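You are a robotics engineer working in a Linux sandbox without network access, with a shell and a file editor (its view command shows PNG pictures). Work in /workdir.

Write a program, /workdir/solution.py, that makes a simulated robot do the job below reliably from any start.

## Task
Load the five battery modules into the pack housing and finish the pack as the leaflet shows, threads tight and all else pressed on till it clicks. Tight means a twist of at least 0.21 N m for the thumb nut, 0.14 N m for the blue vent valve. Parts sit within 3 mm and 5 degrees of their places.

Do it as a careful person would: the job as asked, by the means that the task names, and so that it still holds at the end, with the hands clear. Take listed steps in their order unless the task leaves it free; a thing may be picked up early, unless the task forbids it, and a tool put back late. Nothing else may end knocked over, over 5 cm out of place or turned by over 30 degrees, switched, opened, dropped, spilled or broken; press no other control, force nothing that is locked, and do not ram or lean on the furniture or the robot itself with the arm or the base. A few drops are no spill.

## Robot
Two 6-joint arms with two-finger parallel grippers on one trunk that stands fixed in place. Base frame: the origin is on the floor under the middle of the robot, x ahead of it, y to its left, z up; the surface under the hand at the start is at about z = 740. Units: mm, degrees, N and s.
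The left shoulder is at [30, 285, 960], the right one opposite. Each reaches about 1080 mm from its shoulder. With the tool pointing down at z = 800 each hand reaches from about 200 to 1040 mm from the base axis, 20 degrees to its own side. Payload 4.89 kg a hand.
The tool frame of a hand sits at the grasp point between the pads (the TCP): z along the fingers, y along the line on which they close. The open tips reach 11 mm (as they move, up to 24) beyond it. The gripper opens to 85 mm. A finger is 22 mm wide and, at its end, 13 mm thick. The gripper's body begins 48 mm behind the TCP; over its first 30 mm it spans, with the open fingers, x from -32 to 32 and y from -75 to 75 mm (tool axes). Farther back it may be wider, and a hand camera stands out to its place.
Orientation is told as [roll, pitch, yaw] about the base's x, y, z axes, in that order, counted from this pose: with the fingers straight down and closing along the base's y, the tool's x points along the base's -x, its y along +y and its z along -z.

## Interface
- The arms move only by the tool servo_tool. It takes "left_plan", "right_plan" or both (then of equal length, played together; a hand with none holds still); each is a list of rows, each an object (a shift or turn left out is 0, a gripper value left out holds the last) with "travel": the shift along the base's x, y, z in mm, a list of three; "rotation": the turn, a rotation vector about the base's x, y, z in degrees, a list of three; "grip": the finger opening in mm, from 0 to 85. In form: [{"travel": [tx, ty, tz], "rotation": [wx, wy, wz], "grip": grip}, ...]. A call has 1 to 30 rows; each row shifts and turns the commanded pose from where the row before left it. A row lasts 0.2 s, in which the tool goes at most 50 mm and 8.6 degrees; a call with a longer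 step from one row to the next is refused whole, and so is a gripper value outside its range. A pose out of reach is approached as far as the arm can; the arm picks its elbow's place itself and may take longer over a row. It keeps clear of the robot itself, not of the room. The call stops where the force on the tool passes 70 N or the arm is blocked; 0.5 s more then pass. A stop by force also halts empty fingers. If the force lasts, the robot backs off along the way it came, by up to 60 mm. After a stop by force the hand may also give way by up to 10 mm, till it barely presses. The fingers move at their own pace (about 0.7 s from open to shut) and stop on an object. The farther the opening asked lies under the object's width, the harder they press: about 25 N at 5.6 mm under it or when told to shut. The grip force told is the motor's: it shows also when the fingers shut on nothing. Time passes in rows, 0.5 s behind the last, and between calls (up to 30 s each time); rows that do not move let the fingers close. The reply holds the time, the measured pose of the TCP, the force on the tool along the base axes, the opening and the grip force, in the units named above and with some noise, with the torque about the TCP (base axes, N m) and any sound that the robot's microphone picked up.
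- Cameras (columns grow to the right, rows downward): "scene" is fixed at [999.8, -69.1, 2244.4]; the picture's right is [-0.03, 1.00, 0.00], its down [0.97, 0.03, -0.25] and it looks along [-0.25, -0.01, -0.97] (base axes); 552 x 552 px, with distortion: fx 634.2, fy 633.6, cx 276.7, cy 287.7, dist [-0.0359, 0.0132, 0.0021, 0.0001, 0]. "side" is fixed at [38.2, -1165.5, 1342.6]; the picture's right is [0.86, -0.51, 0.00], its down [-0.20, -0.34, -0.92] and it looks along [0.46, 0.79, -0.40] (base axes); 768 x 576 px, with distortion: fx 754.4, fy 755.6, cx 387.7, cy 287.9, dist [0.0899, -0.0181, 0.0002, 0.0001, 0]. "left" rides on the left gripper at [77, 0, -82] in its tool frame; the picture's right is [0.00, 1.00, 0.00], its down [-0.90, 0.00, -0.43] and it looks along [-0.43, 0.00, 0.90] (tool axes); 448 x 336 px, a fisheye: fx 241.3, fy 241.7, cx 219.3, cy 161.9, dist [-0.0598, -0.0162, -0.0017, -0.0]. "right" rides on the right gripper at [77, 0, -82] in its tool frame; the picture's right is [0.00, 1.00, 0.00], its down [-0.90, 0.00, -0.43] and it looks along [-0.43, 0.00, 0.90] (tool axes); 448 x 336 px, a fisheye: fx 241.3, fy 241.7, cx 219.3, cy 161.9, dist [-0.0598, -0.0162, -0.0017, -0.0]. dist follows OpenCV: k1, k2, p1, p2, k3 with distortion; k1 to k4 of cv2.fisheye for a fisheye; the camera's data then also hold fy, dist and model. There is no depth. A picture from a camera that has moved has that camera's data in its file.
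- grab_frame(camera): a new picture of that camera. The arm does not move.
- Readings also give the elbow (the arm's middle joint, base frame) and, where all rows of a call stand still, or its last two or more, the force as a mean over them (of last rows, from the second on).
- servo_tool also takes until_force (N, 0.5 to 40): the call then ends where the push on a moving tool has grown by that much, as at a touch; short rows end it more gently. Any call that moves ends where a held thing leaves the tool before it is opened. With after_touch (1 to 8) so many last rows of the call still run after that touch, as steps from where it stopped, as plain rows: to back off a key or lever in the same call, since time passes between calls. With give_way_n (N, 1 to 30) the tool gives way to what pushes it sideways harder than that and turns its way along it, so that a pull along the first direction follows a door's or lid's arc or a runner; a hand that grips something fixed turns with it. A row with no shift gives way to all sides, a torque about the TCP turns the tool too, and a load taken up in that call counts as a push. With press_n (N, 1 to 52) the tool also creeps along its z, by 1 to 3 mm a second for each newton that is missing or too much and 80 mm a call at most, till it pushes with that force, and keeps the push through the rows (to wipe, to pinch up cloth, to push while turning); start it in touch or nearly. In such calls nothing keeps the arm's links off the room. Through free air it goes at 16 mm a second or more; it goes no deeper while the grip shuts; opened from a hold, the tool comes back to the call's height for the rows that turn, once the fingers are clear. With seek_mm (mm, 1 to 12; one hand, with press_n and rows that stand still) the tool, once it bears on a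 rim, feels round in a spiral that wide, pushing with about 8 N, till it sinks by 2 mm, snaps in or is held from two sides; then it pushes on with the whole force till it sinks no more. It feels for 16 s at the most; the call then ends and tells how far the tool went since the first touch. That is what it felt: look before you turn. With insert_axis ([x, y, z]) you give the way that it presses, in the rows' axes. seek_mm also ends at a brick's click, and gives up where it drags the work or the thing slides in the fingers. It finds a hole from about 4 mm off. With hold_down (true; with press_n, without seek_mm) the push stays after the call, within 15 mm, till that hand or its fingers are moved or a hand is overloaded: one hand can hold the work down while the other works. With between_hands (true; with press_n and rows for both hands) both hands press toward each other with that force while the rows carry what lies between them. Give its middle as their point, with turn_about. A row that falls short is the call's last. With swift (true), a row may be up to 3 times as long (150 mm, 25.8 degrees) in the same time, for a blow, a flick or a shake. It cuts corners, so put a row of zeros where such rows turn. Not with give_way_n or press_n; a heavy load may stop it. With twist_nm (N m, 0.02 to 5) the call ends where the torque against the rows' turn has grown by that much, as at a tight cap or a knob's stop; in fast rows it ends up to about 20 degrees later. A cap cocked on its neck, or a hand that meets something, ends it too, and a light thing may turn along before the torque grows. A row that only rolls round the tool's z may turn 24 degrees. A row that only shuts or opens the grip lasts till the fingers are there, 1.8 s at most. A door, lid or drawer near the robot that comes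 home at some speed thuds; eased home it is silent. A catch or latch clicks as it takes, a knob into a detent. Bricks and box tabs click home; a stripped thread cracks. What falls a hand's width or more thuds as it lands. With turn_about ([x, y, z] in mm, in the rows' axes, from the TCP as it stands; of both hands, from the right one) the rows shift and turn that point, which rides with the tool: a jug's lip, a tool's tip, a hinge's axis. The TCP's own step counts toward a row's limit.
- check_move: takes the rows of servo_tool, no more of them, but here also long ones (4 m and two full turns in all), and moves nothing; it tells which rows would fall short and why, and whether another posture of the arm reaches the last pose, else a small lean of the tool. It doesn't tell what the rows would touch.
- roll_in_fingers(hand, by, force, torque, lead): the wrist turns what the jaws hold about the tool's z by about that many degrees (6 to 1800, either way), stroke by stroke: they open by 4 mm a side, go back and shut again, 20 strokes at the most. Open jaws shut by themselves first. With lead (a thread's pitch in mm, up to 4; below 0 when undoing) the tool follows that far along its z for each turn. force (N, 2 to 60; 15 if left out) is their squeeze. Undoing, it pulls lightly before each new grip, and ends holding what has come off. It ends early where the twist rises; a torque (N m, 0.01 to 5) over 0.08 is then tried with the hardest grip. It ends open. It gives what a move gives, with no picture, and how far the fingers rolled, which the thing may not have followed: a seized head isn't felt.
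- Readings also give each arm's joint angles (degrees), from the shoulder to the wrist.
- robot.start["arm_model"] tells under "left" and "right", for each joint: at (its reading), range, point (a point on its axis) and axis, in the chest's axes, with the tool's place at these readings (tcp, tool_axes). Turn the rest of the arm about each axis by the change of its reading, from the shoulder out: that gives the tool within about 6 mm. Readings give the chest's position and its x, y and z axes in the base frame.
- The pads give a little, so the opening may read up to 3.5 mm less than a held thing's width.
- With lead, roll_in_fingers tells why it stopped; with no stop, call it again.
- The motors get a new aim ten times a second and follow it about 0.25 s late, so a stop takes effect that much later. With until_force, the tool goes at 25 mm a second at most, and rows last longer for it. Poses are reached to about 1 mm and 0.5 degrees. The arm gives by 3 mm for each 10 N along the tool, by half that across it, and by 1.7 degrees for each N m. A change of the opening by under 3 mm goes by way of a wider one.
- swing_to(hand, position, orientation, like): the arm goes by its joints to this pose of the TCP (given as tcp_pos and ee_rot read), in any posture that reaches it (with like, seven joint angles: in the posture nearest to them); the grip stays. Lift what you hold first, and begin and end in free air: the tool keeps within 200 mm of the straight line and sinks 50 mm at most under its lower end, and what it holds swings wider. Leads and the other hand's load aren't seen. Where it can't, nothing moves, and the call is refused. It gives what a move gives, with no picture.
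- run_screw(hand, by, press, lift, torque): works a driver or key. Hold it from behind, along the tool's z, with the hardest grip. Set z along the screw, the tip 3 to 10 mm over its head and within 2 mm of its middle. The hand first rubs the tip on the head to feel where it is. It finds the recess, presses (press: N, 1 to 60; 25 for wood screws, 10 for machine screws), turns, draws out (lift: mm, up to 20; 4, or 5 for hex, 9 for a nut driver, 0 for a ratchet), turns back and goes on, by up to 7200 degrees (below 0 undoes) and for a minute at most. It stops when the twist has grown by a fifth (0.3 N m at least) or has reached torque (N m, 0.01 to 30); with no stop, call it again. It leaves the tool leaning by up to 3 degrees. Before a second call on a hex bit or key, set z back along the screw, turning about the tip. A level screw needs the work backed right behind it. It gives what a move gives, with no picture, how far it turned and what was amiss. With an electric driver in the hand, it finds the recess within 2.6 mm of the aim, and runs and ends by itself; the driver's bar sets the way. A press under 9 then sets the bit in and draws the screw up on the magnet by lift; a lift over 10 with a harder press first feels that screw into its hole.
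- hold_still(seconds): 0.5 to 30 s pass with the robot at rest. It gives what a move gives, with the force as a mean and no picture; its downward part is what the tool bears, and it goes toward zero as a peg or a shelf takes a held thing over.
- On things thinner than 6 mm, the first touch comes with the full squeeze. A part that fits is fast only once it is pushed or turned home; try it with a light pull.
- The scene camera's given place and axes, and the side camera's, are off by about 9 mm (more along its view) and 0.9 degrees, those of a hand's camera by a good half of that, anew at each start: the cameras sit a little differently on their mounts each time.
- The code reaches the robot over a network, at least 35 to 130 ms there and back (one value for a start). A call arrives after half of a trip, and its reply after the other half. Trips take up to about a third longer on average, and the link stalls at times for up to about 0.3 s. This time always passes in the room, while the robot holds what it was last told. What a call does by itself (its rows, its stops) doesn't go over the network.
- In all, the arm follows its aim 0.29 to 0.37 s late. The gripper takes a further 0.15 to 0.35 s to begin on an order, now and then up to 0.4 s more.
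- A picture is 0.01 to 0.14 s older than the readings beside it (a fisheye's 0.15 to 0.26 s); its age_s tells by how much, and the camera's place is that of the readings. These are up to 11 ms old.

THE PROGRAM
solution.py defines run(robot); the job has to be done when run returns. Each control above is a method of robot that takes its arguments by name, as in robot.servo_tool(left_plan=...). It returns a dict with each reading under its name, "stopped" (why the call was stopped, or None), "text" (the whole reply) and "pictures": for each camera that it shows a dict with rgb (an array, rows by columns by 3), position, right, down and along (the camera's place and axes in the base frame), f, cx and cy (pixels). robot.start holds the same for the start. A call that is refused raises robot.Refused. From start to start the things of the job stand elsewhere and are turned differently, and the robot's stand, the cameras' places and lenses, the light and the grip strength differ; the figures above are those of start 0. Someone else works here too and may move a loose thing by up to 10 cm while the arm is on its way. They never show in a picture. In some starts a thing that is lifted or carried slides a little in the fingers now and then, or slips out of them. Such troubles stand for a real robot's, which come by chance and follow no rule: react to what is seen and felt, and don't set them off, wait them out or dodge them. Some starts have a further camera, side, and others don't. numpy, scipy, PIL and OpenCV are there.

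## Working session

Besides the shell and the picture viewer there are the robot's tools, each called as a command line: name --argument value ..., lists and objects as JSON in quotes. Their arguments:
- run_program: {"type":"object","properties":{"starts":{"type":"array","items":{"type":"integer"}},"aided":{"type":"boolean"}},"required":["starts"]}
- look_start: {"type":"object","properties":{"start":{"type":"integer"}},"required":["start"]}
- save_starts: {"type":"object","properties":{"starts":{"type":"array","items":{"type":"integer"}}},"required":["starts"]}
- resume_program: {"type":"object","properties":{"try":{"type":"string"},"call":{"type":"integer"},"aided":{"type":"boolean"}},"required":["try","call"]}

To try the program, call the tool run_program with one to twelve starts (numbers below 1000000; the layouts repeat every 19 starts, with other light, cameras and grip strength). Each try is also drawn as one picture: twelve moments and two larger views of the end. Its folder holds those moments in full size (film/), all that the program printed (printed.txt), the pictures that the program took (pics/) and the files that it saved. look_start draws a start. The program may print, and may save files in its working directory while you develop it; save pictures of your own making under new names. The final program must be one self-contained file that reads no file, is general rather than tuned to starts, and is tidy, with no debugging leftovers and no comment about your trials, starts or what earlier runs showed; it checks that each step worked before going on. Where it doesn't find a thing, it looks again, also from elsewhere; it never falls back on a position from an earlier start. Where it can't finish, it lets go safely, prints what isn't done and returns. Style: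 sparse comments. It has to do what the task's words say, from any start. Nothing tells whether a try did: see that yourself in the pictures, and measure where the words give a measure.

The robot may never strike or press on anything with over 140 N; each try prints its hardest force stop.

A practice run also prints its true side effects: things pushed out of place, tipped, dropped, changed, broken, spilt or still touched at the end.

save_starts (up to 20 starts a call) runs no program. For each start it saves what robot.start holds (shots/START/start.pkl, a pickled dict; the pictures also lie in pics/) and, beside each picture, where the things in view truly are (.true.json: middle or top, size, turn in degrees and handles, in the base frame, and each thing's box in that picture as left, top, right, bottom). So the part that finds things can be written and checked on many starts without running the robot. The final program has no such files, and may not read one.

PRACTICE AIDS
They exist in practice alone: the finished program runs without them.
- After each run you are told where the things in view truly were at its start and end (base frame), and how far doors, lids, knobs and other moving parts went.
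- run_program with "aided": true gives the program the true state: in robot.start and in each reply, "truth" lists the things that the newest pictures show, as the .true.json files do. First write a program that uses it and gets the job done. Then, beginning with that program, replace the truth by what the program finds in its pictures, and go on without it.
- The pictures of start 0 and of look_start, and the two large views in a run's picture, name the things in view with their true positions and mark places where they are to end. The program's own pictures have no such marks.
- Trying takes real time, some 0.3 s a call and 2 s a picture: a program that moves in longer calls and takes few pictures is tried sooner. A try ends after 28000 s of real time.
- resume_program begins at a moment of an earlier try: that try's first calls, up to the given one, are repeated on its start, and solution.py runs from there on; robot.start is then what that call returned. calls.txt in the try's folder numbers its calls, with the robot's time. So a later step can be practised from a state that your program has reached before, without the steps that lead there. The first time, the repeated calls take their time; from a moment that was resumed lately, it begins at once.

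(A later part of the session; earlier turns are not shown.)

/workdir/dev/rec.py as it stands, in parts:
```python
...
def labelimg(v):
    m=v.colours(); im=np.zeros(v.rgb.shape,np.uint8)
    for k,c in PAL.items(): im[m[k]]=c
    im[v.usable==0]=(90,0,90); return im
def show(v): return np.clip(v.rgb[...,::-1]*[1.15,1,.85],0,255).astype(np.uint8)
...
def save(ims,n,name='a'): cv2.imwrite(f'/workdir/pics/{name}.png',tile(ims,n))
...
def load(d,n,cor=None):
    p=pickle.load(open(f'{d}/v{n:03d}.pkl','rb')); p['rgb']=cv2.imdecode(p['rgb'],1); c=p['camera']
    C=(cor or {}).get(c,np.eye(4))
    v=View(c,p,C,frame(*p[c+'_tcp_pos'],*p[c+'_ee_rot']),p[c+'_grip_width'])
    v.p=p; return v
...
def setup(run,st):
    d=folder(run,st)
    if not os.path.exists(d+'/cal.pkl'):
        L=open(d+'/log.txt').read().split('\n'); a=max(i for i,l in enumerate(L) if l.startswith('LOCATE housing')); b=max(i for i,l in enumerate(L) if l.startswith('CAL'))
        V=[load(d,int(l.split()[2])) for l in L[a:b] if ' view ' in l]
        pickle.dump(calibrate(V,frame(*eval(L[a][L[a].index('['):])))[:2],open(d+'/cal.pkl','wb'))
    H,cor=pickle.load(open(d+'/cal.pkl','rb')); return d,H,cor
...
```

run_program --starts '[70,71,72,74,75,95,81,83,85,88,89,90]'

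```text
start 70: the program ran to its end; ended at 1652 s after 980 calls; force stops 0; side effects: none; picture: runs/032_start70/film.png
truly, at the start (base frame, mm): small battery module middle [562.0, 322.0, 766.0], turned -169.0 degrees; small battery module middle [677.0, 330.0, 766.0], turned 167.0 degrees; small battery module middle [794.0, 293.0, 766.0], turned -5.0 degrees; small battery module middle [584.0, -341.0, 766.0], turned 18.0 degrees; small battery module middle [714.0, -421.0, 766.0], turned 113.0 degrees; black clamp bar middle [807.0, -36.0, 757.0], turned -91.0 degrees; thumb nut middle [880.0, 100.0, 749.0], turned -171.0 degrees; thumb nut middle [867.0, 47.0, 749.0], turned -124.0 degrees; orange busbar link middle [586.0, -480.0, 750.0], turned 36.0 degrees; orange busbar link middle [738.0, -538.0, 750.0], turned 141.0 degrees; orange busbar link middle [847.0, -512.0, 750.0], turned 55.0 degrees; orange busbar link middle [899.0, -176.0, 750.0], turned 106.0 degrees; red pole cover middle [990.0, 195.0, 751.0], turned 129.0 degrees; black pole cover middle [755.0, -336.0, 751.0], turned -76.0 degrees; yellow coolant cap middle [919.0, -87.0, 751.0], turned 163.0 degrees; yellow coolant cap middle [1010.0, 277.0, 751.0], turned 17.0 degrees
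truly, at the end (base frame, mm): small battery module middle [635.0, 114.0, 788.0], turned -90.0 degrees; small battery module middle [635.0, -30.0, 788.0], turned -90.0 degrees; small battery module middle [635.0, 42.0, 788.0], turned 90.0 degrees; small battery module middle [635.0, -174.0, 788.0], turned -90.0 degrees; small battery module middle [635.0, -102.0, 788.0], turned 90.0 degrees; black clamp bar middle [634.0, -30.0, 807.0], turned -90.0 degrees; thumb nut middle [635.0, -228.0, 821.0], turned 172.0 degrees; thumb nut middle [635.0, 168.0, 821.0], turned 156.0 degrees; orange busbar link middle [680.0, 78.0, 813.0], turned 90.0 degrees; orange busbar link middle [590.0, -138.0, 813.0], turned 90.0 degrees; orange busbar link middle [590.0, 6.0, 813.0], turned 90.0 degrees; orange busbar link middle [680.0, -66.0, 813.0], turned 90.0 degrees; red pole cover middle [590.0, 114.0, 814.0], turned 130.0 degrees; black pole cover middle [680.0, -174.0, 814.0], turned -75.0 degrees; yellow coolant cap middle [734.0, -212.0, 794.0], turned 164.0 degrees; yellow coolant cap middle [734.0, -155.0, 795.0], turned 17.0 degrees
Trying again: the module slid in the fingers.
The pack is done.
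real 2264 cpu 118

start 71: the program ran to its end; ended at 1962 s after 1115 calls; force stops 0; side effects: none; picture: runs/032_start71/film.png
truly, at the start (base frame, mm): small battery module middle [656.0, 343.0, 766.0], turned -177.0 degrees; small battery module middle [500.0, 347.0, 766.0], turned -21.0 degrees; small battery module middle [672.0, 230.0, 766.0], turned 85.0 degrees; small battery module middle [488.0, -406.0, 766.0], turned 19.0 degrees; small battery module middle [627.0, -348.0, 766.0], turned -2.0 degrees; black clamp bar middle [710.0, -39.0, 757.0], turned -88.0 degrees; thumb nut middle [771.0, -6.0, 749.0], turned 3.0 degrees; thumb nut middle [778.0, -117.0, 749.0], turned -55.0 degrees; orange busbar link middle [715.0, -479.0, 750.0], turned 127.0 degrees; orange busbar link middle [730.0, -323.0, 750.0], turned -68.0 degrees; orange busbar link middle [807.0, -445.0, 750.0], turned 101.0 degrees; orange busbar link middle [844.0, -308.0, 750.0], turned -83.0 degrees; red pole cover middle [755.0, 370.0, 751.0], turned -121.0 degrees; black pole cover middle [814.0, -174.0, 751.0], turned 48.0 degrees; yellow coolant cap middle [832.0, -10.0, 751.0], turned -103.0 degrees; yellow coolant cap middle [572.0, 222.0, 751.0], turned -86.0 degrees
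truly, at the end (base frame, mm): small battery module middle [534.0, 42.0, 788.0], turned 90.0 degrees; small battery module middle [535.0, -174.0, 788.0], turned -90.0 degrees; small battery module middle [535.0, 113.0, 788.0], turned -90.0 degrees; small battery module middle [535.0, -102.0, 788.0], turned 90.0 degrees; small battery module middle [535.0, -30.0, 788.0], turned -90.0 degrees; black clamp bar middle [535.0, -30.0, 807.0], turned -90.0 degrees; thumb nut middle [535.0, -228.0, 821.0], turned -5.0 degrees; thumb nut middle [535.0, 168.0, 821.0], turned -150.0 degrees; orange busbar link middle [580.0, 78.0, 813.0], turned -90.0 degrees; orange busbar link middle [490.0, 6.0, 813.0], turned -90.0 degrees; orange busbar link middle [580.0, -66.0, 813.0], turned 90.0 degrees; orange busbar link middle [490.0, -138.0, 813.0], turned -90.0 degrees; red pole cover middle [490.0, 114.0, 814.0], turned -121.0 degrees; black pole cover middle [580.0, -174.0, 814.0], turned 48.0 degrees; yellow coolant cap middle [634.0, -212.0, 795.0], turned -109.0 degrees; yellow coolant cap middle [634.0, -155.0, 794.0], turned -131.0 degrees
Trying again: the module slid in the fingers.
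Trying again: stopped in row 10 (right hand): the held thing left the tool; the commanded pose is now the measured one.
The pack is done.
real 2727 cpu 272

start 72: the program ran to its end; ended at 1535 s after 925 calls; force stops 0; side effects: none; picture: runs/032_start72/film.png
truly, at the start (base frame, mm): small battery module middle [574.0, 349.0, 766.0], turned 11.0 degrees; small battery module middle [663.0, 306.0, 766.0], turned 3.0 degrees; small battery module middle [761.0, 338.0, 766.0], turned 9.0 degrees; small battery module middle [683.0, -522.0, 766.0], turned -14.0 degrees; small battery module middle [649.0, -327.0, 766.0], turned -93.0 degrees; black clamp bar middle [810.0, -30.0, 757.0], turned -90.0 degrees; thumb nut middle [940.0, -39.0, 749.0], turned -106.0 degrees; thumb nut middle [977.0, -261.0, 749.0], turned 176.0 degrees; orange busbar link middle [744.0, -375.0, 750.0], turned -85.0 degrees; orange busbar link middle [929.0, -322.0, 750.0], turned 169.0 degrees; orange busbar link middle [816.0, -274.0, 750.0], turned 179.0 degrees; orange busbar link middle [977.0, -419.0, 750.0], turned -31.0 degrees; red pole cover middle [911.0, -165.0, 751.0], turned -124.0 degrees; black pole cover middle [881.0, -119.0, 751.0], turned 1.0 degrees; yellow coolant cap middle [996.0, 321.0, 751.0], turned 101.0 degrees; yellow coolant cap middle [767.0, 237.0, 751.0], turned -80.0 degrees
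truly, at the end (base frame, mm): small battery module middle [635.0, -102.0, 788.0], turned 89.0 degrees; small battery module middle [635.0, -30.0, 788.0], turned -90.0 degrees; small battery module middle [635.0, 42.0, 788.0], turned 90.0 degrees; small battery module middle [635.0, -174.0, 788.0], turned -90.0 degrees; small battery module middle [634.0, 114.0, 788.0], turned -90.0 degrees; black clamp bar middle [635.0, -29.0, 807.0], turned -90.0 degrees; thumb nut middle [635.0, -228.0, 821.0], turned -143.0 degrees; thumb nut middle [635.0, 168.0, 821.0], turned 91.0 degrees; orange busbar link middle [680.0, -66.0, 813.0], turned -90.0 degrees; orange busbar link middle [590.0, 6.0, 813.0], turned 90.0 degrees; orange busbar link middle [590.0, -138.0, 813.0], turned 90.0 degrees; orange busbar link middle [680.0, 78.0, 813.0], turned -90.0 degrees; red pole cover middle [590.0, 114.0, 814.0], turned -65.0 degrees; black pole cover middle [680.0, -174.0, 814.0], turned 33.0 degrees; yellow coolant cap middle [734.0, -155.0, 795.0], turned 102.0 degrees; yellow coolant cap middle [734.0, -212.0, 795.0], turned 145.0 degrees
The pack is done.
real 2167 cpu 107

start 74: the program ran to its end; ended at 1436 s after 876 calls; force stops 0; side effects: none; picture: runs/032_start74/film.png
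truly, at the start (base frame, mm): small battery module middle [518.0, 428.0, 766.0], turned -11.0 degrees; small battery module middle [621.0, 537.0, 766.0], turned 168.0 degrees; small battery module middle [724.0, 398.0, 766.0], turned -81.0 degrees; small battery module middle [523.0, -197.0, 766.0], turned -17.0 degrees; small battery module middle [614.0, -190.0, 766.0], turned 3.0 degrees; black clamp bar middle [760.0, 120.0, 757.0], turned -90.0 degrees; thumb nut middle [965.0, 371.0, 749.0], turned -64.0 degrees; thumb nut middle [839.0, 201.0, 749.0], turned -139.0 degrees; orange busbar link middle [691.0, -186.0, 750.0], turned -89.0 degrees; orange busbar link middle [615.0, -354.0, 750.0], turned 5.0 degrees; orange busbar link middle [822.0, -191.0, 750.0], turned -23.0 degrees; orange busbar link middle [835.0, -88.0, 750.0], turned -77.0 degrees; red pole cover middle [890.0, 368.0, 751.0], turned -65.0 degrees; black pole cover middle [862.0, 48.0, 751.0], turned -19.0 degrees; yellow coolant cap middle [820.0, 142.0, 751.0], turned -131.0 degrees; yellow coolant cap middle [813.0, 272.0, 751.0], turned -75.0 degrees
truly, at the end (base frame, mm): small battery module middle [585.0, -24.0, 788.0], turned -90.0 degrees; small battery module middle [584.0, 264.0, 788.0], turned -90.0 degrees; small battery module middle [586.0, 120.0, 788.0], turned -90.0 degrees; small battery module middle [585.0, 48.0, 788.0], turned 90.0 degrees; small battery module middle [585.0, 192.0, 788.0], turned 90.0 degrees; black clamp bar middle [584.0, 120.0, 807.0], turned -90.0 degrees; thumb nut middle [585.0, 318.0, 821.0], turned -103.0 degrees; thumb nut middle [585.0, -78.0, 821.0], turned -153.0 degrees; orange busbar link middle [630.0, 84.0, 813.0], turned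 -90.0 degrees; orange busbar link middle [540.0, 12.0, 813.0], turned 90.0 degrees; orange busbar link middle [630.0, 228.0, 813.0], turned -90.0 degrees; orange busbar link middle [540.0, 156.0, 813.0], turned -90.0 degrees; red pole cover middle [540.0, 264.0, 814.0], turned -66.0 degrees; black pole cover middle [630.0, -24.0, 814.0], turned -19.0 degrees; yellow coolant cap middle [684.0, -62.0, 794.0], turned -131.0 degrees; yellow coolant cap middle [684.0, -5.0, 794.0], turned -73.0 degrees
The pack is done.
real 2019 cpu 109

start 75: the program ran to its end; ended at 1428 s after 905 calls; force stops 0; side effects: none; picture: runs/032_start75/film.png
truly, at the start (base frame, mm): small battery module middle [509.0, 399.0, 766.0], turned 13.0 degrees; small battery module middle [621.0, 540.0, 766.0], turned 177.0 degrees; small battery module middle [715.0, 419.0, 766.0], turned 7.0 degrees; small battery module middle [571.0, -242.0, 766.0], turned 167.0 degrees; small battery module middle [576.0, -430.0, 766.0], turned -91.0 degrees; black clamp bar middle [779.0, 60.0, 757.0], turned -89.0 degrees; thumb nut middle [855.0, 152.0, 749.0], turned 37.0 degrees; thumb nut middle [921.0, -268.0, 749.0], turned 171.0 degrees; orange busbar link middle [838.0, -433.0, 750.0], turned -140.0 degrees; orange busbar link middle [754.0, -204.0, 750.0], turned -161.0 degrees; orange busbar link middle [659.0, -227.0, 750.0], turned 74.0 degrees; orange busbar link middle [873.0, -173.0, 750.0], turned 85.0 degrees; red pole cover middle [837.0, 257.0, 751.0], turned 18.0 degrees; black pole cover middle [868.0, 92.0, 751.0], turned 30.0 degrees; yellow coolant cap middle [850.0, -60.0, 751.0], turned 163.0 degrees; yellow coolant cap middle [595.0,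 348.0, 751.0], turned -86.0 degrees
truly, at the end (base frame, mm): small battery module middle [585.0, -1.0, 788.0], turned 90.0 degrees; small battery module middle [585.0, 214.0, 788.0], turned -90.0 degrees; small battery module middle [585.0, 71.0, 788.0], turned -90.0 degrees; small battery module middle [585.0, -73.0, 788.0], turned -90.0 degrees; small battery module middle [584.0, 143.0, 788.0], turned 90.0 degrees; black clamp bar middle [584.0, 69.0, 807.0], turned -90.0 degrees; thumb nut middle [585.0, -128.0, 821.0], turned 34.0 degrees; thumb nut middle [585.0, 268.0, 821.0], turned 96.0 degrees; orange busbar link middle [540.0, 106.0, 813.0], turned -90.0 degrees; orange busbar link middle [630.0, 34.0, 813.0], turned -90.0 degrees; orange busbar link middle [540.0, -38.0, 813.0], turned 90.0 degrees; orange busbar link middle [630.0, 178.0, 813.0], turned 90.0 degrees; red pole cover middle [540.0, 214.0, 814.0], turned 18.0 degrees; black pole cover middle [630.0, -74.0, 814.0], turned 32.0 degrees; yellow coolant cap middle [684.0, -55.0, 795.0], turned 164.0 degrees; yellow coolant cap middle [684.0, -111.0, 795.0], turned -69.0 degrees
Trying again: the vent valve wasn't where it had been seen.
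The pack is done.
real 2103 cpu 96

start 95: the program ran to its end; ended at 1733 s after 963 calls; force stops 0; side effects: none; picture: runs/032_start95/film.png
truly, at the start (base frame, mm): small battery module middle [608.0, 323.0, 766.0], turned 19.0 degrees; small battery module middle [941.0, 262.0, 766.0], turned 90.0 degrees; small battery module middle [714.0, 361.0, 766.0], turned -163.0 degrees; small battery module middle [530.0, -402.0, 766.0], turned 3.0 degrees; small battery module middle [681.0, -380.0, 766.0], turned -175.0 degrees; black clamp bar middle [757.0, -3.0, 757.0], turned -89.0 degrees; thumb nut middle [837.0, 192.0, 749.0], turned 87.0 degrees; thumb nut middle [865.0, -279.0, 749.0], turned 38.0 degrees; orange busbar link middle [595.0, -511.0, 750.0], turned 4.0 degrees; orange busbar link middle [774.0, -323.0, 750.0], turned 90.0 degrees; orange busbar link middle [942.0, -354.0, 750.0], turned 105.0 degrees; orange busbar link middle [884.0, -381.0, 750.0], turned 101.0 degrees; red pole cover middle [797.0, 241.0, 751.0], turned 113.0 degrees; black pole cover middle [608.0, -286.0, 751.0], turned -19.0 degrees; yellow coolant cap middle [702.0, 257.0, 751.0], turned 168.0 degrees; yellow coolant cap middle [813.0, 50.0, 751.0], turned 19.0 degrees
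truly, at the end (base frame, mm): small battery module middle [584.0, -30.0, 788.0], turned -90.0 degrees; small battery module middle [584.0, 115.0, 788.0], turned -90.0 degrees; small battery module middle [585.0, 42.0, 788.0], turned 90.0 degrees; small battery module middle [585.0, -174.0, 788.0], turned -90.0 degrees; small battery module middle [586.0, -102.0, 788.0], turned 90.0 degrees; black clamp bar middle [585.0, -30.0, 807.0], turned -90.0 degrees; thumb nut middle [585.0, -228.0, 821.0], turned 72.0 degrees; thumb nut middle [585.0, 168.0, 821.0], turned -53.0 degrees; orange busbar link middle [630.0, 78.0, 813.0], turned 90.0 degrees; orange busbar link middle [540.0, -138.0, 813.0], turned 90.0 degrees; orange busbar link middle [540.0, 6.0, 813.0], turned 90.0 degrees; orange busbar link middle [630.0, -66.0, 813.0], turned 90.0 degrees; red pole cover middle [540.0, 114.0, 814.0], turned 112.0 degrees; black pole cover middle [630.0, -174.0, 814.0], turned -94.0 degrees; yellow coolant cap middle [684.0, -154.0, 795.0], turned 138.0 degrees; yellow coolant cap middle [684.0, -212.0, 794.0], turned 54.0 degrees
Trying again: the module wasn't where it had been seen.
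The pack is done.
real 2504 cpu 189

start 81: the program ran to its end; ended at 889 s after 467 calls; force stops 8, the hardest at 74 N; side effects: none; picture: runs/032_start81/film.png
truly, at the start (base frame, mm): small battery module middle [524.0, 403.0, 766.0], turned -4.0 degrees; small battery module middle [628.0, 391.0, 766.0], turned -4.0 degrees; small battery module middle [718.0, 394.0, 766.0], turned -162.0 degrees; small battery module middle [543.0, -273.0, 766.0], turned 6.0 degrees; small battery module middle [620.0, -268.0, 766.0], turned 1.0 degrees; black clamp bar middle [765.0, 54.0, 757.0], turned -91.0 degrees; thumb nut middle [818.0, 323.0, 749.0], turned -150.0 degrees; thumb nut middle [828.0, 251.0, 749.0], turned 39.0 degrees; orange busbar link middle [852.0, -372.0, 750.0], turned -17.0 degrees; orange busbar link middle [759.0, -385.0, 750.0], turned -114.0 degrees; orange busbar link middle [820.0, -269.0, 750.0], turned -63.0 degrees; orange busbar link middle [844.0, 11.0, 750.0], turned -65.0 degrees; red pole cover middle [823.0, 123.0, 751.0], turned -91.0 degrees; black pole cover middle [745.0, -260.0, 751.0], turned 124.0 degrees; yellow coolant cap middle [487.0, 246.0, 751.0], turned 11.0 degrees; yellow coolant cap middle [767.0, 494.0, 751.0], turned -163.0 degrees
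truly, at the end (base frame, mm): small battery module middle [586.0, -74.0, 802.0], turned -84.0 degrees; small battery module middle [628.0, 391.0, 766.0], turned -4.0 degrees; small battery module middle [751.0, 382.0, 766.0], turned -60.0 degrees; small battery module middle [543.0, -273.0, 766.0], turned 6.0 degrees; small battery module middle [620.0, -268.0, 766.0], turned 1.0 degrees; black clamp bar middle [765.0, 54.0, 757.0], turned -91.0 degrees; thumb nut middle [818.0, 323.0, 749.0], turned -150.0 degrees; thumb nut middle [828.0, 251.0, 749.0], turned 39.0 degrees; orange busbar link middle [852.0, -372.0, 750.0], turned -17.0 degrees; orange busbar link middle [759.0, -385.0, 750.0], turned -114.0 degrees; orange busbar link middle [820.0, -269.0, 750.0], turned -63.0 degrees; orange busbar link middle [844.0, 11.0, 750.0], turned -65.0 degrees; red pole cover middle [823.0, 123.0, 751.0], turned -91.0 degrees; black pole cover middle [745.0, -260.0, 751.0], turned 124.0 degrees; yellow coolant cap middle [487.0, 246.0, 751.0], turned 11.0 degrees; yellow coolant cap middle [767.0, 494.0, 751.0], turned -163.0 degrees
Trying again: the module slipped out.
Trying again: stopped in row 2 (left hand): the force on the tool passed its limit at 74 N (the readings are from after the stop); the commanded pose is now the measured one.
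Trying again: stopped in row 3 (left hand): the force on the tool passed its limit at 72 N (the readings are from after the stop); the commanded pose is now the measured one.
Trying again: stopped in row 4 (left hand): the force on the tool passed its limit at 71 N (the readings are from after the stop); the commanded pose is now the measured one.
Trying again: stopped in row 3 (left hand): the force on the tool passed its limit at 73 N (the readings are from after the stop); the commanded pose is now the measured one.
Trying again: stopped in row 4 (left hand): the force on the tool passed its limit at 71 N (the readings are from after the stop); the commanded pose is now the measured one.
Trying again: stopped in row 3 (left hand): the force on the tool passed its limit at 74 N (the readings are from after the stop); the commanded pose is now the measured one.
Trying again: stopped in row 4 (left hand): the force on the tool passed its limit at 72 N (the readings are from after the stop); the commanded pose is now the measured one.
Trying again: stopped in row 4 (left hand): the force on the tool passed its limit at 73 N (the readings are from after the stop); the commanded pose is now the measured one.
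Giving up: the module failed too often.
Not done: fit 5 x module, fit 1 x clamp bar, fit 2 x thumb nut, fit 4 x link, fit 1 x red pole cover, fit 1 x black pole cover, fit 2 x coolant cap, fit 1 x vent valve, fit 1 x controller, fit 1 x service plug, tighten each thumb nut, tighten each vent valve.
real 1434 cpu 213

start 83: the program ran to its end; ended at 2130 s after 1213 calls; force stops 0; side effects: none; picture: runs/032_start83/film.png
truly, at the start (base frame, mm): small battery module middle [517.0, 350.0, 766.0], turned -13.0 degrees; small battery module middle [624.0, 328.0, 766.0], turned 7.0 degrees; small battery module middle [813.0, 505.0, 766.0], turned 23.0 degrees; small battery module middle [699.0, -399.0, 766.0], turned 87.0 degrees; small battery module middle [877.0, -287.0, 766.0], turned -83.0 degrees; black clamp bar middle [770.0, -18.0, 757.0], turned -95.0 degrees; thumb nut middle [811.0, 291.0, 749.0], turned 172.0 degrees; thumb nut middle [860.0, 119.0, 749.0], turned -129.0 degrees; orange busbar link middle [608.0, -295.0, 750.0], turned 135.0 degrees; orange busbar link middle [819.0, -450.0, 750.0], turned -84.0 degrees; orange busbar link middle [569.0, -403.0, 750.0], turned -87.0 degrees; orange busbar link middle [885.0, -35.0, 750.0], turned -106.0 degrees; red pole cover middle [750.0, 300.0, 751.0], turned 150.0 degrees; black pole cover middle [696.0, 278.0, 751.0], turned 19.0 degrees; yellow coolant cap middle [877.0, 353.0, 751.0], turned -98.0 degrees; yellow coolant cap middle [861.0, 263.0, 751.0], turned 146.0 degrees
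truly, at the end (base frame, mm): small battery module middle [585.0, 93.0, 788.0], turned 90.0 degrees; small battery module middle [585.0, -124.0, 788.0], turned -90.0 degrees; small battery module middle [585.0, -52.0, 788.0], turned 90.0 degrees; small battery module middle [585.0, 20.0, 788.0], turned -90.0 degrees; small battery module middle [585.0, 164.0, 788.0], turned -90.0 degrees; black clamp bar middle [585.0, 21.0, 807.0], turned -90.0 degrees; thumb nut middle [585.0, -178.0, 821.0], turned 167.0 degrees; thumb nut middle [585.0, 218.0, 821.0], turned 161.0 degrees; orange busbar link middle [540.0, -88.0, 813.0], turned 90.0 degrees; orange busbar link middle [540.0, 56.0, 813.0], turned -90.0 degrees; orange busbar link middle [630.0, -16.0, 813.0], turned -90.0 degrees; orange busbar link middle [630.0, 128.0, 813.0], turned -90.0 degrees; red pole cover middle [540.0, 164.0, 814.0], turned 148.0 degrees; black pole cover middle [630.0, -124.0, 814.0], turned 64.0 degrees; yellow coolant cap middle [684.0, -105.0, 794.0], turned -105.0 degrees; yellow coolant cap middle [684.0, -162.0, 794.0], turned 147.0 degrees
Trying again: the fingers met something over the module.
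Trying again: stopped in row 2 (left hand): the held thing left the tool; the commanded pose is now the measured one.
Trying again: stopped in row 1 (right hand): the held thing left the tool; the commanded pose is now the measured one.
Trying again: stopped in row 5 (left hand): the held thing left the tool; the commanded pose is now the measured one.
The pack is done.
real 2908 cpu 282

start 85: the program ran to its end; ended at 1530 s after 900 calls; force stops 0; side effects: none; picture: runs/032_start85/film.png
truly, at the start (base frame, mm): small battery module middle [485.0, 263.0, 766.0], turned -152.0 degrees; small battery module middle [576.0, 299.0, 766.0], turned 0.0 degrees; small battery module middle [659.0, 330.0, 766.0], turned -165.0 degrees; small battery module middle [474.0, -371.0, 766.0], turned 1.0 degrees; small battery module middle [548.0, -366.0, 766.0], turned -1.0 degrees; black clamp bar middle [712.0, -20.0, 757.0], turned -89.0 degrees; thumb nut middle [752.0, 269.0, 749.0], turned 167.0 degrees; thumb nut middle [779.0, -38.0, 749.0], turned 155.0 degrees; orange busbar link middle [433.0, -203.0, 750.0], turned 101.0 degrees; orange busbar link middle [603.0, -492.0, 750.0], turned 21.0 degrees; orange busbar link middle [796.0, -306.0, 750.0], turned 86.0 degrees; orange busbar link middle [632.0, -338.0, 750.0], turned -51.0 degrees; red pole cover middle [678.0, 449.0, 751.0], turned 68.0 degrees; black pole cover middle [783.0, -182.0, 751.0], turned 168.0 degrees; yellow coolant cap middle [801.0, 201.0, 751.0], turned -50.0 degrees; yellow coolant cap middle [775.0, 19.0, 751.0], turned 61.0 degrees
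truly, at the end (base frame, mm): small battery module middle [535.0, -29.0, 788.0], turned -90.0 degrees; small battery module middle [535.0, -174.0, 788.0], turned -90.0 degrees; small battery module middle [536.0, -102.0, 788.0], turned 90.0 degrees; small battery module middle [535.0, 115.0, 788.0], turned -90.0 degrees; small battery module middle [535.0, 42.0, 788.0], turned 90.0 degrees; black clamp bar middle [534.0, -29.0, 807.0], turned -90.0 degrees; thumb nut middle [535.0, 168.0, 821.0], turned 82.0 degrees; thumb nut middle [535.0, -228.0, 821.0], turned 140.0 degrees; orange busbar link middle [580.0, 78.0, 813.0], turned 90.0 degrees; orange busbar link middle [490.0, -138.0, 813.0], turned 90.0 degrees; orange busbar link middle [490.0, 6.0, 813.0], turned 90.0 degrees; orange busbar link middle [580.0, -66.0, 813.0], turned -90.0 degrees; red pole cover middle [490.0, 114.0, 814.0], turned 70.0 degrees; black pole cover middle [580.0, -174.0, 814.0], turned 169.0 degrees; yellow coolant cap middle [634.0, -155.0, 794.0], turned -50.0 degrees; yellow coolant cap middle [634.0, -212.0, 794.0], turned 64.0 degrees
The pack is done.
real 2122 cpu 164

start 88: the program ran to its end; ended at 3957 s after 2072 calls; force stops 0; side effects: none; picture: runs/032_start88/film.png
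truly, at the start (base frame, mm): small battery module middle [577.0, 407.0, 766.0], turned 2.0 degrees; small battery module middle [671.0, 440.0, 766.0], turned -13.0 degrees; small battery module middle [764.0, 415.0, 766.0], turned 3.0 degrees; small battery module middle [564.0, -269.0, 766.0], turned 5.0 degrees; small battery module middle [714.0, -307.0, 766.0], turned 14.0 degrees; black clamp bar middle [810.0, 70.0, 757.0], turned -90.0 degrees; thumb nut middle [866.0, 98.0, 749.0], turned -100.0 degrees; thumb nut middle [882.0, -26.0, 749.0], turned -44.0 degrees; orange busbar link middle [660.0, -191.0, 750.0], turned -24.0 degrees; orange busbar link middle [817.0, -235.0, 750.0], turned -127.0 degrees; orange busbar link middle [1022.0, -191.0, 750.0], turned -53.0 degrees; orange busbar link middle [870.0, -116.0, 750.0], turned -89.0 degrees; red pole cover middle [869.0, 47.0, 751.0], turned -90.0 degrees; black pole cover middle [870.0, 177.0, 751.0], turned -64.0 degrees; yellow coolant cap middle [873.0, 306.0, 751.0], turned 178.0 degrees; yellow coolant cap middle [949.0, 392.0, 751.0], turned -21.0 degrees
truly, at the end (base frame, mm): small battery module middle [635.0, 70.0, 788.0], turned -90.0 degrees; small battery module middle [635.0, 142.0, 788.0], turned 90.0 degrees; small battery module middle [635.0, 214.0, 788.0], turned -90.0 degrees; small battery module middle [635.0, -74.0, 788.0], turned -90.0 degrees; small battery module middle [635.0, -1.0, 788.0], turned 90.0 degrees; black clamp bar middle [635.0, 70.0, 807.0], turned -90.0 degrees; thumb nut middle [635.0, -128.0, 821.0], turned -113.0 degrees; thumb nut middle [635.0, 268.0, 821.0], turned -133.0 degrees; orange busbar link middle [590.0, 106.0, 813.0], turned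 -90.0 degrees; orange busbar link middle [590.0, -38.0, 813.0], turned -90.0 degrees; orange busbar link middle [1022.0, -191.0, 750.0], turned -53.0 degrees; orange busbar link middle [680.0, 34.0, 813.0], turned -90.0 degrees; red pole cover middle [869.0, 47.0, 751.0], turned -90.0 degrees; black pole cover middle [870.0, 177.0, 751.0], turned -64.0 degrees; yellow coolant cap middle [873.0, 306.0, 751.0], turned 178.0 degrees; yellow coolant cap middle [949.0, 392.0, 751.0], turned -21.0 degrees
Trying again: the module wasn't where it had been seen.
Trying again: the module slid in the fingers.
Trying again: stopped in row 1 (right hand): the held thing left the tool; the commanded pose is now the measured one.
Trying again: stopped in row 1 (right hand): the held thing left the tool; the commanded pose is now the measured one.
Trying again: the link wasn't where it had been seen.
Trying again: the link wasn't made out.
Trying again: the link wasn't made out.
Trying again: the link wasn't made out.
Trying again: the link wasn't made out.
Trying again: the link wasn't made out.
Trying again: the link wasn't made out.
Trying again: the link wasn't made out.
Trying again: the link wasn't made out.
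Trying again: the link wasn't made out.
Giving up: the link failed too often.
Not done: fit 1 x link, fit 1 x red pole cover, fit 1 x black pole cover, fit 2 x coolant cap, fit 1 x vent valve, fit 1 x controller, fit 1 x service plug, tighten each vent valve.
real 6285 cpu 1082

start 89: the program ran to its end; ended at 1842 s after 1154 calls; force stops 0; side effects: none; picture: runs/032_start89/film.png
truly, at the start (base frame, mm): small battery module middle [562.0, 322.0, 766.0], turned -169.0 degrees; small battery module middle [677.0, 330.0, 766.0], turned 167.0 degrees; small battery module middle [794.0, 293.0, 766.0], turned -5.0 degrees; small battery module middle [585.0, -341.0, 766.0], turned 19.0 degrees; small battery module middle [715.0, -420.0, 766.0], turned 113.0 degrees; black clamp bar middle [807.0, -36.0, 757.0], turned -91.0 degrees; thumb nut middle [880.0, 100.0, 749.0], turned -171.0 degrees; thumb nut middle [867.0, 47.0, 749.0], turned -124.0 degrees; orange busbar link middle [586.0, -480.0, 750.0], turned 36.0 degrees; orange busbar link middle [738.0, -538.0, 750.0], turned 141.0 degrees; orange busbar link middle [847.0, -512.0, 750.0], turned 55.0 degrees; orange busbar link middle [899.0, -176.0, 750.0], turned 107.0 degrees; red pole cover middle [990.0, 195.0, 751.0], turned 129.0 degrees; black pole cover middle [755.0, -336.0, 751.0], turned -76.0 degrees; yellow coolant cap middle [919.0, -86.0, 751.0], turned 163.0 degrees; yellow coolant cap middle [1010.0, 277.0, 751.0], turned 17.0 degrees
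truly, at the end (base frame, mm): small battery module middle [634.0, -30.0, 788.0], turned -90.0 degrees; small battery module middle [635.0, 43.0, 788.0], turned 90.0 degrees; small battery module middle [635.0, 114.0, 788.0], turned -90.0 degrees; small battery module middle [635.0, -174.0, 788.0], turned -90.0 degrees; small battery module middle [635.0, -102.0, 788.0], turned 90.0 degrees; black clamp bar middle [635.0, -29.0, 807.0], turned -90.0 degrees; thumb nut middle [635.0, 168.0, 821.0], turned 103.0 degrees; thumb nut middle [635.0, -228.0, 821.0], turned -141.0 degrees; orange busbar link middle [590.0, -138.0, 813.0], turned 90.0 degrees; orange busbar link middle [680.0, -66.0, 813.0], turned 90.0 degrees; orange busbar link middle [590.0, 6.0, 813.0], turned 90.0 degrees; orange busbar link middle [680.0, 78.0, 813.0], turned 90.0 degrees; red pole cover middle [590.0, 114.0, 814.0], turned 100.0 degrees; black pole cover middle [680.0, -174.0, 814.0], turned -74.0 degrees; yellow coolant cap middle [734.0, -212.0, 794.0], turned 164.0 degrees; yellow coolant cap middle [734.0, -155.0, 795.0], turned 17.0 degrees
Trying again: stopped in row 2 (left hand): the held thing left the tool; the commanded pose is now the measured one.
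Trying again: stopped in row 6 (right hand): the held thing left the tool; the commanded pose is now the measured one.
Trying again: the controller slid in the fingers.
The pack is done.
real 2547 cpu 156

start 90: the program ran to its end; ended at 1496 s after 897 calls; force stops 0; side effects: none; picture: runs/032_start90/film.png
truly, at the start (base frame, mm): small battery module middle [656.0, 343.0, 766.0], turned -177.0 degrees; small battery module middle [500.0, 347.0, 766.0], turned -21.0 degrees; small battery module middle [672.0, 230.0, 766.0], turned 85.0 degrees; small battery module middle [488.0, -406.0, 766.0], turned 19.0 degrees; small battery module middle [627.0, -348.0, 766.0], turned -2.0 degrees; black clamp bar middle [710.0, -39.0, 757.0], turned -88.0 degrees; thumb nut middle [771.0, -6.0, 749.0], turned 3.0 degrees; thumb nut middle [778.0, -117.0, 749.0], turned -55.0 degrees; orange busbar link middle [715.0, -479.0, 750.0], turned 127.0 degrees; orange busbar link middle [730.0, -323.0, 750.0], turned -68.0 degrees; orange busbar link middle [807.0, -445.0, 750.0], turned 101.0 degrees; orange busbar link middle [844.0, -308.0, 750.0], turned -83.0 degrees; red pole cover middle [755.0, 370.0, 751.0], turned -121.0 degrees; black pole cover middle [814.0, -174.0, 751.0], turned 48.0 degrees; yellow coolant cap middle [832.0, -10.0, 751.0], turned -103.0 degrees; yellow coolant cap middle [572.0, 222.0, 751.0], turned -86.0 degrees
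truly, at the end (base frame, mm): small battery module middle [535.0, 42.0, 788.0], turned 90.0 degrees; small battery module middle [535.0, -174.0, 788.0], turned -90.0 degrees; small battery module middle [535.0, 114.0, 788.0], turned -90.0 degrees; small battery module middle [535.0, -102.0, 788.0], turned 90.0 degrees; small battery module middle [535.0, -30.0, 788.0], turned -90.0 degrees; black clamp bar middle [534.0, -31.0, 807.0], turned -90.0 degrees; thumb nut middle [535.0, -228.0, 821.0], turned -1.0 degrees; thumb nut middle [535.0, 168.0, 821.0], turned -153.0 degrees; orange busbar link middle [490.0, -138.0, 813.0], turned 90.0 degrees; orange busbar link middle [580.0, -66.0, 813.0], turned -90.0 degrees; orange busbar link middle [580.0, 78.0, 813.0], turned 90.0 degrees; orange busbar link middle [490.0, 6.0, 813.0], turned -90.0 degrees; red pole cover middle [490.0, 114.0, 814.0], turned -120.0 degrees; black pole cover middle [580.0, -174.0, 814.0], turned 48.0 degrees; yellow coolant cap middle [634.0, -212.0, 795.0], turned -104.0 degrees; yellow coolant cap middle [634.0, -155.0, 794.0], turned -131.0 degrees
Trying again: the link wasn't where it had been seen.
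The pack is done.
real 2080 cpu 140
```

```bash
cd /workdir; n=$(grep -n "slipped out" runs/032_start81/log.txt | head -1 | cut -d: -f1); sed -n $((n-16)),$((n+8))p runs/032_start81/log.txt | cut -c1-190; grep -n -E "TROUBLE|DROP|INSPECT|GRIP" runs/032_start81/log.txt | cut -c1-150 | head -20; echo; grep -n -E "TROUBLE|DROP|INSPECT|GRIP link|LOCATE" runs/032_start88/log.txt | cut -c1-170 | sed -n 1,62p
```

```text
   #83 view 24 left
GRIP module 0 True [-0.95, 0.0, -43.58, 0.0, -0.3, -180.0] seen [-0.54, -0.19, -1.37, 0.0, 0.48, 0.08] 0.81 1.17
   #84 155.4 l 4 522.4 402.6 882.1 R -0.2 -0.2 85.5 F -0.2 -0.8 -4.6 M -0.01 0.02 0.02 g 52.1 35.9 
   #85 159.1 l 11 584.4 -74.4 885.6 R -0.3 -0.3 -0.1 F -0.1 0.0 -4.9 M 0.01 0.01 0.0 g 52.1 35.9 
   #86 160.9 l 1 584.4 -74.4 885.6 R -0.3 -0.3 -0.1 F 0.5 -0.2 -5.0 M -0.03 0.01 -0.01 g 52.1 35.8 
   #87 162.0 l 2 584.4 -74.4 885.6 R -0.3 -0.3 -0.1 F 1.3 0.1 -5.2 M -0.01 -0.02 -0.02 g 52.1 35.4 
   #88 view 25 left
LOAD module [-4.43, 0.39, -0.44, -0.02, 7.44, 0.1] 0.81 0.81 6.66
   #89 163.1 l 1 584.8 -74.8 918.9 R -0.3 -0.2 -0.1 F 0.7 0.8 -4.2 M 0.03 0.04 -0.01 g 52.1 35.3 
   #90 164.2 l 2 584.3 -75.0 919.6 R -0.3 -0.3 -0.1 F 0.1 0.0 -4.3 M 0.03 -0.01 0.01 g 52.1 35.9 
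   #91 view 26 left
LOAD module [-4.39, 0.31, -0.13, -0.02, 7.34, 0.07] 0.74 0.81 6.38
   #92 165.4 l 1 587.4 -74.8 954.6 R -0.3 -0.3 -0.1 F 0.1 0.0 -1.1 M 0.0 -0.01 -0.08 g 40.0 0.1 
   #93 166.2 l 2 587.4 -75.0 954.8 R -0.3 -0.3 -0.1 F 0.1 0.2 1.1 M 0.01 0.0 -0.03 g 40.4 0.0 stopped in row 1 (left hand): the held thing left the tool; the commanded pose is now the measur
   #94 view 27 left
LOAD module [1.49, 0.03, 0.21, -0.01, -1.84, -0.02] 0.1 0.81 1.53
TROUBLE the module slipped out
   #95 167.5 l 2 587.4 -75.0 954.7 R -0.3 -0.3 -0.1 F 0.2 0.2 0.3 M -0.02 -0.01 -0.02 g 40.4 0.1 
DROP module [586.68, -75.23, 911.12, 0.3, 0.0, 179.9]
   #96 169.0 l 1 589.2 -76.5 955.7 R -0.7 -0.5 -0.1 F 0.4 -0.3 -0.2 M 0.01 0.03 -0.01 g 85.4 0.1 
   #97 170.1 l 2 589.2 -76.5 955.7 R -0.7 -0.5 -0.1 F 0.6 -0.2 -0.8 M 0.01 -0.02 -0.01 g 85.4 0.0 
   #98 view 28 left
   #99 172.2 l 6 723.2 96.8 1082.6 R -0.5 -7.9 -0.3 F -0.4 0.1 0.2 M -0.03 -0.03 0.02 g 85.4 0.0 
   #100 173.3 l 2 723.2 96.7 1082.5 R -0.4 -7.9 -0.3 F -0.5 0.2 0.6 M 0.06 0.04 -0.02 g 85.4 0.1 
   #101 view 29 left
88:GRIP module 0 True [-0.95, 0.0, -43.58, 0.0, -0.3, -180.0] seen [-0.54, -0.19, -1.37, 0.0, 0.48, 0.08] 0.81 1.17
103:TROUBLE the module slipped out
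105:DROP module [586.68, -75.23, 911.12, 0.3, 0.0, 179.9]
147:INSPECT module 0.67 [719.44, 394.69] 6 (0, np.float64(0.84), [717.8, 394.3, 740.1, 0.0, 0.0, 108.0])
155:GRIP module 0 True [0.56, 0.0, -43.68, 0.0, 0.0, 0.0] seen [0.38, 0.37, -1.6, -0.11, 0.5, -0.04] 0.95 1.46
168:TROUBLE stopped in row 2 (left hand): the force on the tool passed its limit at 74 N (the readings are from after the stop); the commanded pose is
196:INSPECT module 0.6 [750.0, 380.0] 6 (0, np.float64(0.86), [749.1, 382.3, 740.1, 0.0, 0.0, -149.9])
204:GRIP module 0 True [0.28, 0.0, -44.18, 0.0, -0.1, 180.0] seen [-0.53, -0.16, -1.34, 0.01, 0.62, 0.05] 0.81 1.35
215:TROUBLE stopped in row 3 (left hand): the force on the tool passed its limit at 72 N (the readings are from after the stop); the commanded pose is
242:INSPECT module 0.6 [750.0, 380.0] 6 (0, np.float64(0.86), [750.0, 380.1, 740.1, 0.0, 0.0, -147.6])
250:GRIP module 0 True [-0.51, 0.0, -44.98, 0.0, -0.3, 0.0] seen [0.86, 0.27, -1.25, -0.0, 0.8, -0.08] 0.98 2.42
262:TROUBLE stopped in row 4 (left hand): the force on the tool passed its limit at 71 N (the readings are from after the stop); the commanded pose is
290:INSPECT module 0.6 [750.0, 380.0] 6 (0, np.float64(0.82), [750.1, 380.7, 740.1, 0.0, 0.0, -150.1])
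298:GRIP module 0 True [-0.41, 0.0, -45.18, 0.0, 0.0, 180.0] seen [-0.59, -0.18, -1.68, 0.01, 0.25, 0.05] 0.89 1.02
310:TROUBLE stopped in row 3 (left hand): the force on the tool passed its limit at 73 N (the readings are from after the stop); the commanded pose is
338:INSPECT module 0.6 [750.0, 380.0] 6 (0, np.float64(0.83), [748.9, 378.0, 740.1, 0.0, 0.0, -150.0])
346:GRIP module 0 True [-0.38, 0.0, -44.88, 0.0, -0.2, 0.0] seen [0.38, 0.2, -1.63, -0.0, 1.14, -0.06] 1.0 1.96
358:TROUBLE stopped in row 4 (left hand): the force on the tool passed its limit at 71 N (the readings are from after the stop); the commanded pose is
385:INSPECT module 0.6 [750.0, 380.0] 6 (0, np.float64(0.85), [750.7, 381.0, 740.1, 0.0, 0.0, -150.1])
393:GRIP module 0 True [0.54, 0.0, -44.88, 0.0, -0.1, 180.0] seen [-0.38, -0.14, -1.63, 0.01, 0.43, 0.04] 0.87 1.52

5:LOCATE leaflet 0.84 [952.43, 107.05, 740.0, -0.0, -60.0, -0.34]
9:LOCATE housing 0.96 [628.83, 61.77, 740.0, 0.0, 0.0, 0.0]
57:LOCATE leaflet 0.91 [962.69, 114.66, 740.24, 0.0, -60.0, -0.92]
92:TROUBLE the module wasn't where it had been seen
112:INSPECT module 0.66 [764.1, 414.98] 6 (0, np.float64(0.87), [752.7, 503.6, 740.2, 0.0, 0.0, -87.6])
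132:INSPECT module 0.84 [564.62, -269.14] 6 (0, np.float64(0.88), [563.5, -269.0, 740.2, 0.0, 0.0, -84.9])
183:INSPECT module 0.83 [714.88, -307.16] 6 (0, np.float64(0.9), [714.0, -307.0, 740.2, 0.0, 0.0, -75.6])
234:INSPECT module 0.71 [576.48, 406.89] 6 (0, np.float64(0.86), [577.2, 406.9, 740.2, 0.0, 0.0, -87.8])
284:INSPECT module 0.4 [668.9, 441.88] 6 (0, np.float64(0.88), [670.5, 440.3, 740.2, 0.0, 0.0, -103.0])
334:INSPECT module 0.87 [752.69, 503.62] 6 (0, np.float64(0.86), [752.9, 503.5, 740.2, 0.0, 0.0, -87.6])
357:TROUBLE the module slid in the fingers
383:INSPECT module 0.6 [630.0, 360.0] 6 (0, np.float64(0.84), [629.8, 359.8, 740.2, 0.0, 0.0, -179.7])
721:GRIP link 0 True [0.91, 0.0, -32.77, 0.0, 0.3, 0.0] seen [-0.15, 0.01, 0.17, 0.0, 0.13, 0.0] 0.92 0.07
754:GRIP link 0 True [-0.57, 0.0, -31.96, 0.0, -0.1, 0.0] seen [-0.3, 0.1, 0.04, 0.02, 0.99, -0.04] 0.95 0.57
787:GRIP link 0 True [19.45, 0.0, -32.33, 0.0, 0.2, 0.0] seen [-0.11, 0.16, 0.49, -0.0, 0.98, -0.05] 0.56 1.04
790:TROUBLE stopped in row 1 (right hand): the held thing left the tool; the commanded pose is now the measured one
792:DROP link [660.06, -191.28, 838.54, 0.0, 0.0, 155.8]
834:INSPECT link 0.35 [685.69, -207.26] 6 (0, np.float64(0.95), [681.7, -204.4, 740.2, 0.0, 0.0, -30.1])
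843:GRIP link 0 True [-0.31, 0.0, -32.96, 0.0, 0.0, -180.0] seen [0.29, 0.01, 0.34, -0.01, -0.73, 0.01] 0.95 0.3
846:TROUBLE stopped in row 1 (right hand): the held thing left the tool; the commanded pose is now the measured one
848:DROP link [682.64, -202.81, 839.64, -0.1, 0.0, -30.3]
890:INSPECT link 0.35 [634.89, -266.55] 6 (90, np.float64(0.78), [637.1, -267.3, 740.2, 0.0, 0.0, -15.5])
891:INSPECT link 0.81 [1022.28, -190.39] 0 None
910:INSPECT link 0.78 [637.11, -267.25] 6 (90, np.float64(0.78), [636.9, -267.3, 740.2, 0.0, 0.0, -15.5])
922:GRIP link 90 True [29.76, 0.0, -39.38, 0.0, 12.1, 0.0] seen [0.59, -0.35, -0.13, 0.02, 0.08, 0.02] 0.09 0.8
924:TROUBLE the link wasn't where it had been seen
944:INSPECT link 0.78 [636.87, -267.32] 6 (90, np.float64(0.79), [637.2, -267.7, 740.2, 0.0, 0.0, -15.5])
956:GRIP link 90 True [30.33, 0.0, -39.7, 0.0, 11.8, 0.0] seen [0.34, -0.2, -0.35, 0.0, -0.19, 0.02] 0.16 0.41
991:INSPECT link 0.6 [610.0, -200.0] 6 (0, np.float64(0.92), [611.0, -200.8, 740.2, 0.0, 0.0, 8.9])
999:GRIP link 0 True [-33.59, 0.0, -31.42, 0.0, 0.1, -180.0] seen [0.16, -0.32, 0.3, 0.0, -0.5, 0.11] 0.92 0.71
1053:INSPECT link 0.35 [990.16, -158.41] 6 (0, np.float64(0.96), [1022.5, -190.7, 740.2, 0.0, 0.0, 126.8])
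1054:INSPECT link 0.96 [1022.49, -190.75] 0 None
1076:INSPECT link 0.35 [988.45, -158.33] 6 (0, np.float64(0.96), [1022.4, -190.8, 740.2, 0.0, 0.0, 126.7])
1077:INSPECT link 0.96 [1022.39, -190.75] 0 None
1099:INSPECT link 0.35 [987.57, -157.51] 6 (0, np.float64(0.94), [1022.4, -190.6, 740.2, 0.0, 0.0, 126.8])
1100:INSPECT link 0.94 [1022.39, -190.63] 0 None
1122:INSPECT link 0.35 [989.19, -158.31] 6 (0, np.float64(0.96), [1022.5, -190.8, 740.2, 0.0, 0.0, 126.9])
1123:INSPECT link 0.96 [1022.55, -190.78] 0 None
1145:INSPECT link 0.35 [989.44, -156.64] 6 (0, np.float64(0.94), [1022.4, -190.8, 740.2, 0.0, 0.0, 126.8])
1146:INSPECT link 0.94 [1022.42, -190.82] 0 None
1168:INSPECT link 0.35 [987.65, -157.65] 6 (0, np.float64(0.99), [1022.5, -190.7, 740.2, 0.0, 0.0, 126.7])
1169:INSPECT link 0.99 [1022.5, -190.74] 0 None
1170:TROUBLE the link wasn't made out
1192:INSPECT link 0.35 [988.66, -158.6] 6 (0, np.float64(0.97), [1022.4, -190.7, 740.2, 0.0, 0.0, 126.8])
1193:INSPECT link 0.97 [1022.36, -190.7] 0 None
1215:INSPECT link 0.35 [989.81, -158.28] 6 (0, np.float64(0.96), [1022.5, -190.8, 740.2, 0.0, 0.0, 126.8])
1216:INSPECT link 0.96 [1022.53, -190.8] 0 None
1238:INSPECT link 0.35 [989.15, -158.76] 6 (0, np.float64(0.98), [1022.5, -190.8, 740.2, 0.0, 0.0, 126.8])
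1239:INSPECT link 0.98 [1022.52, -190.78] 0 None
1261:INSPECT link 0.35 [986.32, -156.68] 6 (0, np.float64(0.96), [1022.5, -190.9, 740.2, 0.0, 0.0, 126.8])
1262:INSPECT link 0.96 [1022.53, -190.87] 0 None
1284:INSPECT link 0.35 [989.85, -157.4] 6 (0, np.float64(0.97), [1022.4, -190.6, 740.2, 0.0, 0.0, 126.8])
1285:INSPECT link 0.97 [1022.41, -190.63] 0 None
1307:INSPECT link 0.35 [988.09, -156.93] 6 (0, np.float64(0.98), [1022.4, -190.8, 740.2, 0.0, 0.0, 126.7])
1308:INSPECT link 0.98 [1022.45, -190.82] 0 None
1309:TROUBLE the link wasn't made out
1331:INSPECT link 0.35 [988.0, -158.21] 6 (0, np.float64(0.94), [1022.4, -190.7, 740.2, 0.0, 0.0, 126.7])
1332:INSPECT link 0.94 [1022.44, -190.72] 0 None
1354:INSPECT link 0.35 [987.15, -156.55] 6 (0, np.float64(0.95), [1022.4, -190.7, 740.2, 0.0, 0.0, 126.9])
1355:INSPECT link 0.95 [1022.41, -190.69] 0 None
1377:INSPECT link 0.35 [988.23, -157.28] 6 (0, np.float64(0.94), [1022.4, -190.7, 740.2, 0.0, 0.0, 126.7])
1378:INSPECT link 0.94 [1022.42, -190.72] 0 None
```

View /workdir/runs/032_start81/film.png

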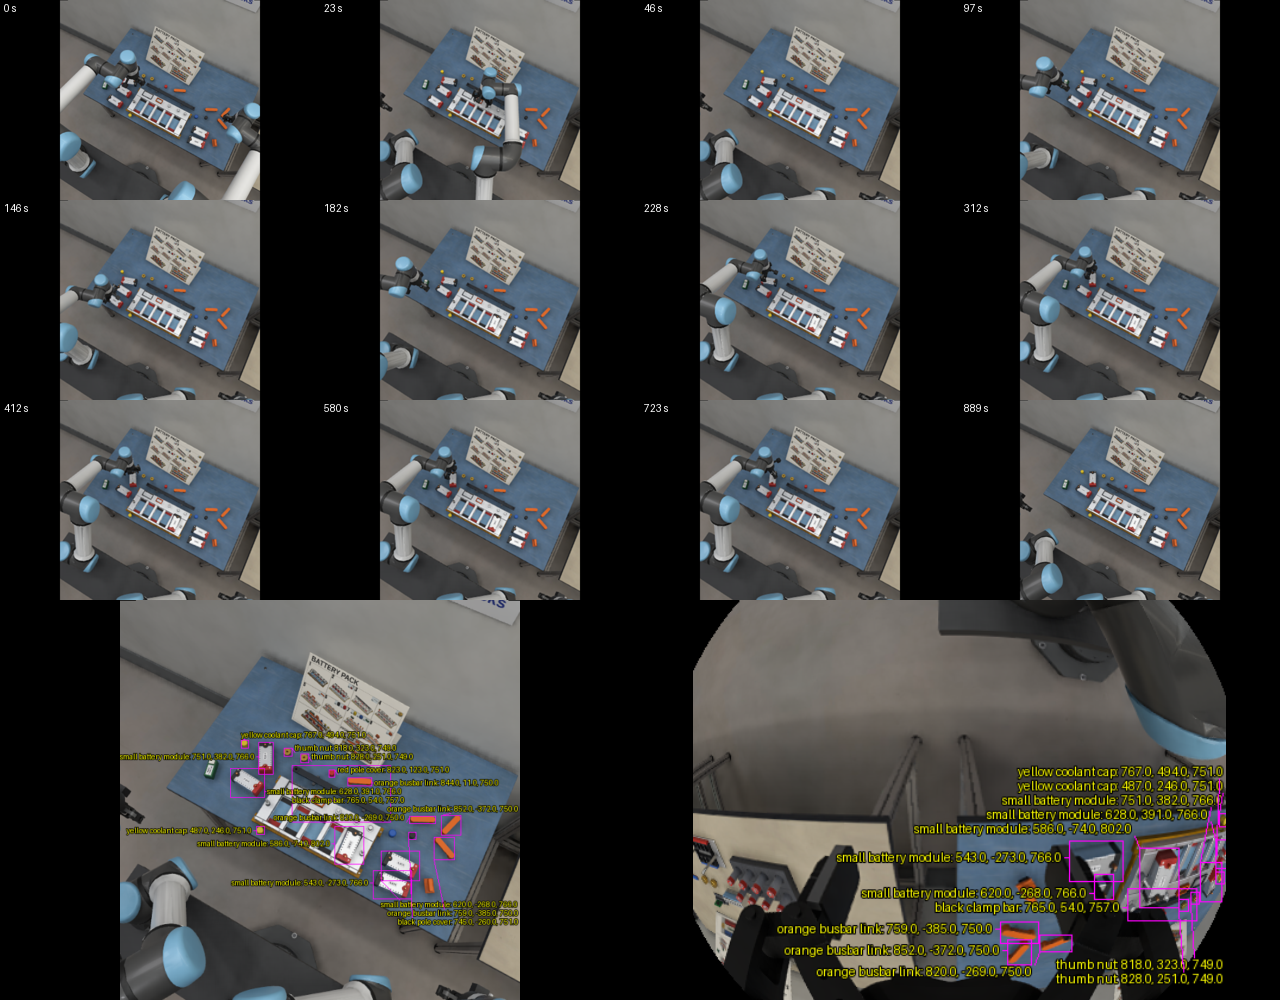

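```bash
cd /workdir/dev; cat > t40.py <<'E'
from rec import *
ims=[]
for run,st,ns in ((32,81,(28,29,32)),(31,69,(48,51,60))):
    d,H,cor=setup(run,st)
    for n in ns:
        v=load(d,n,cor); ims+= [show(v),labelimg(v)]
save(ims,4)
E
python t40.py
```

```text
(no output)
```

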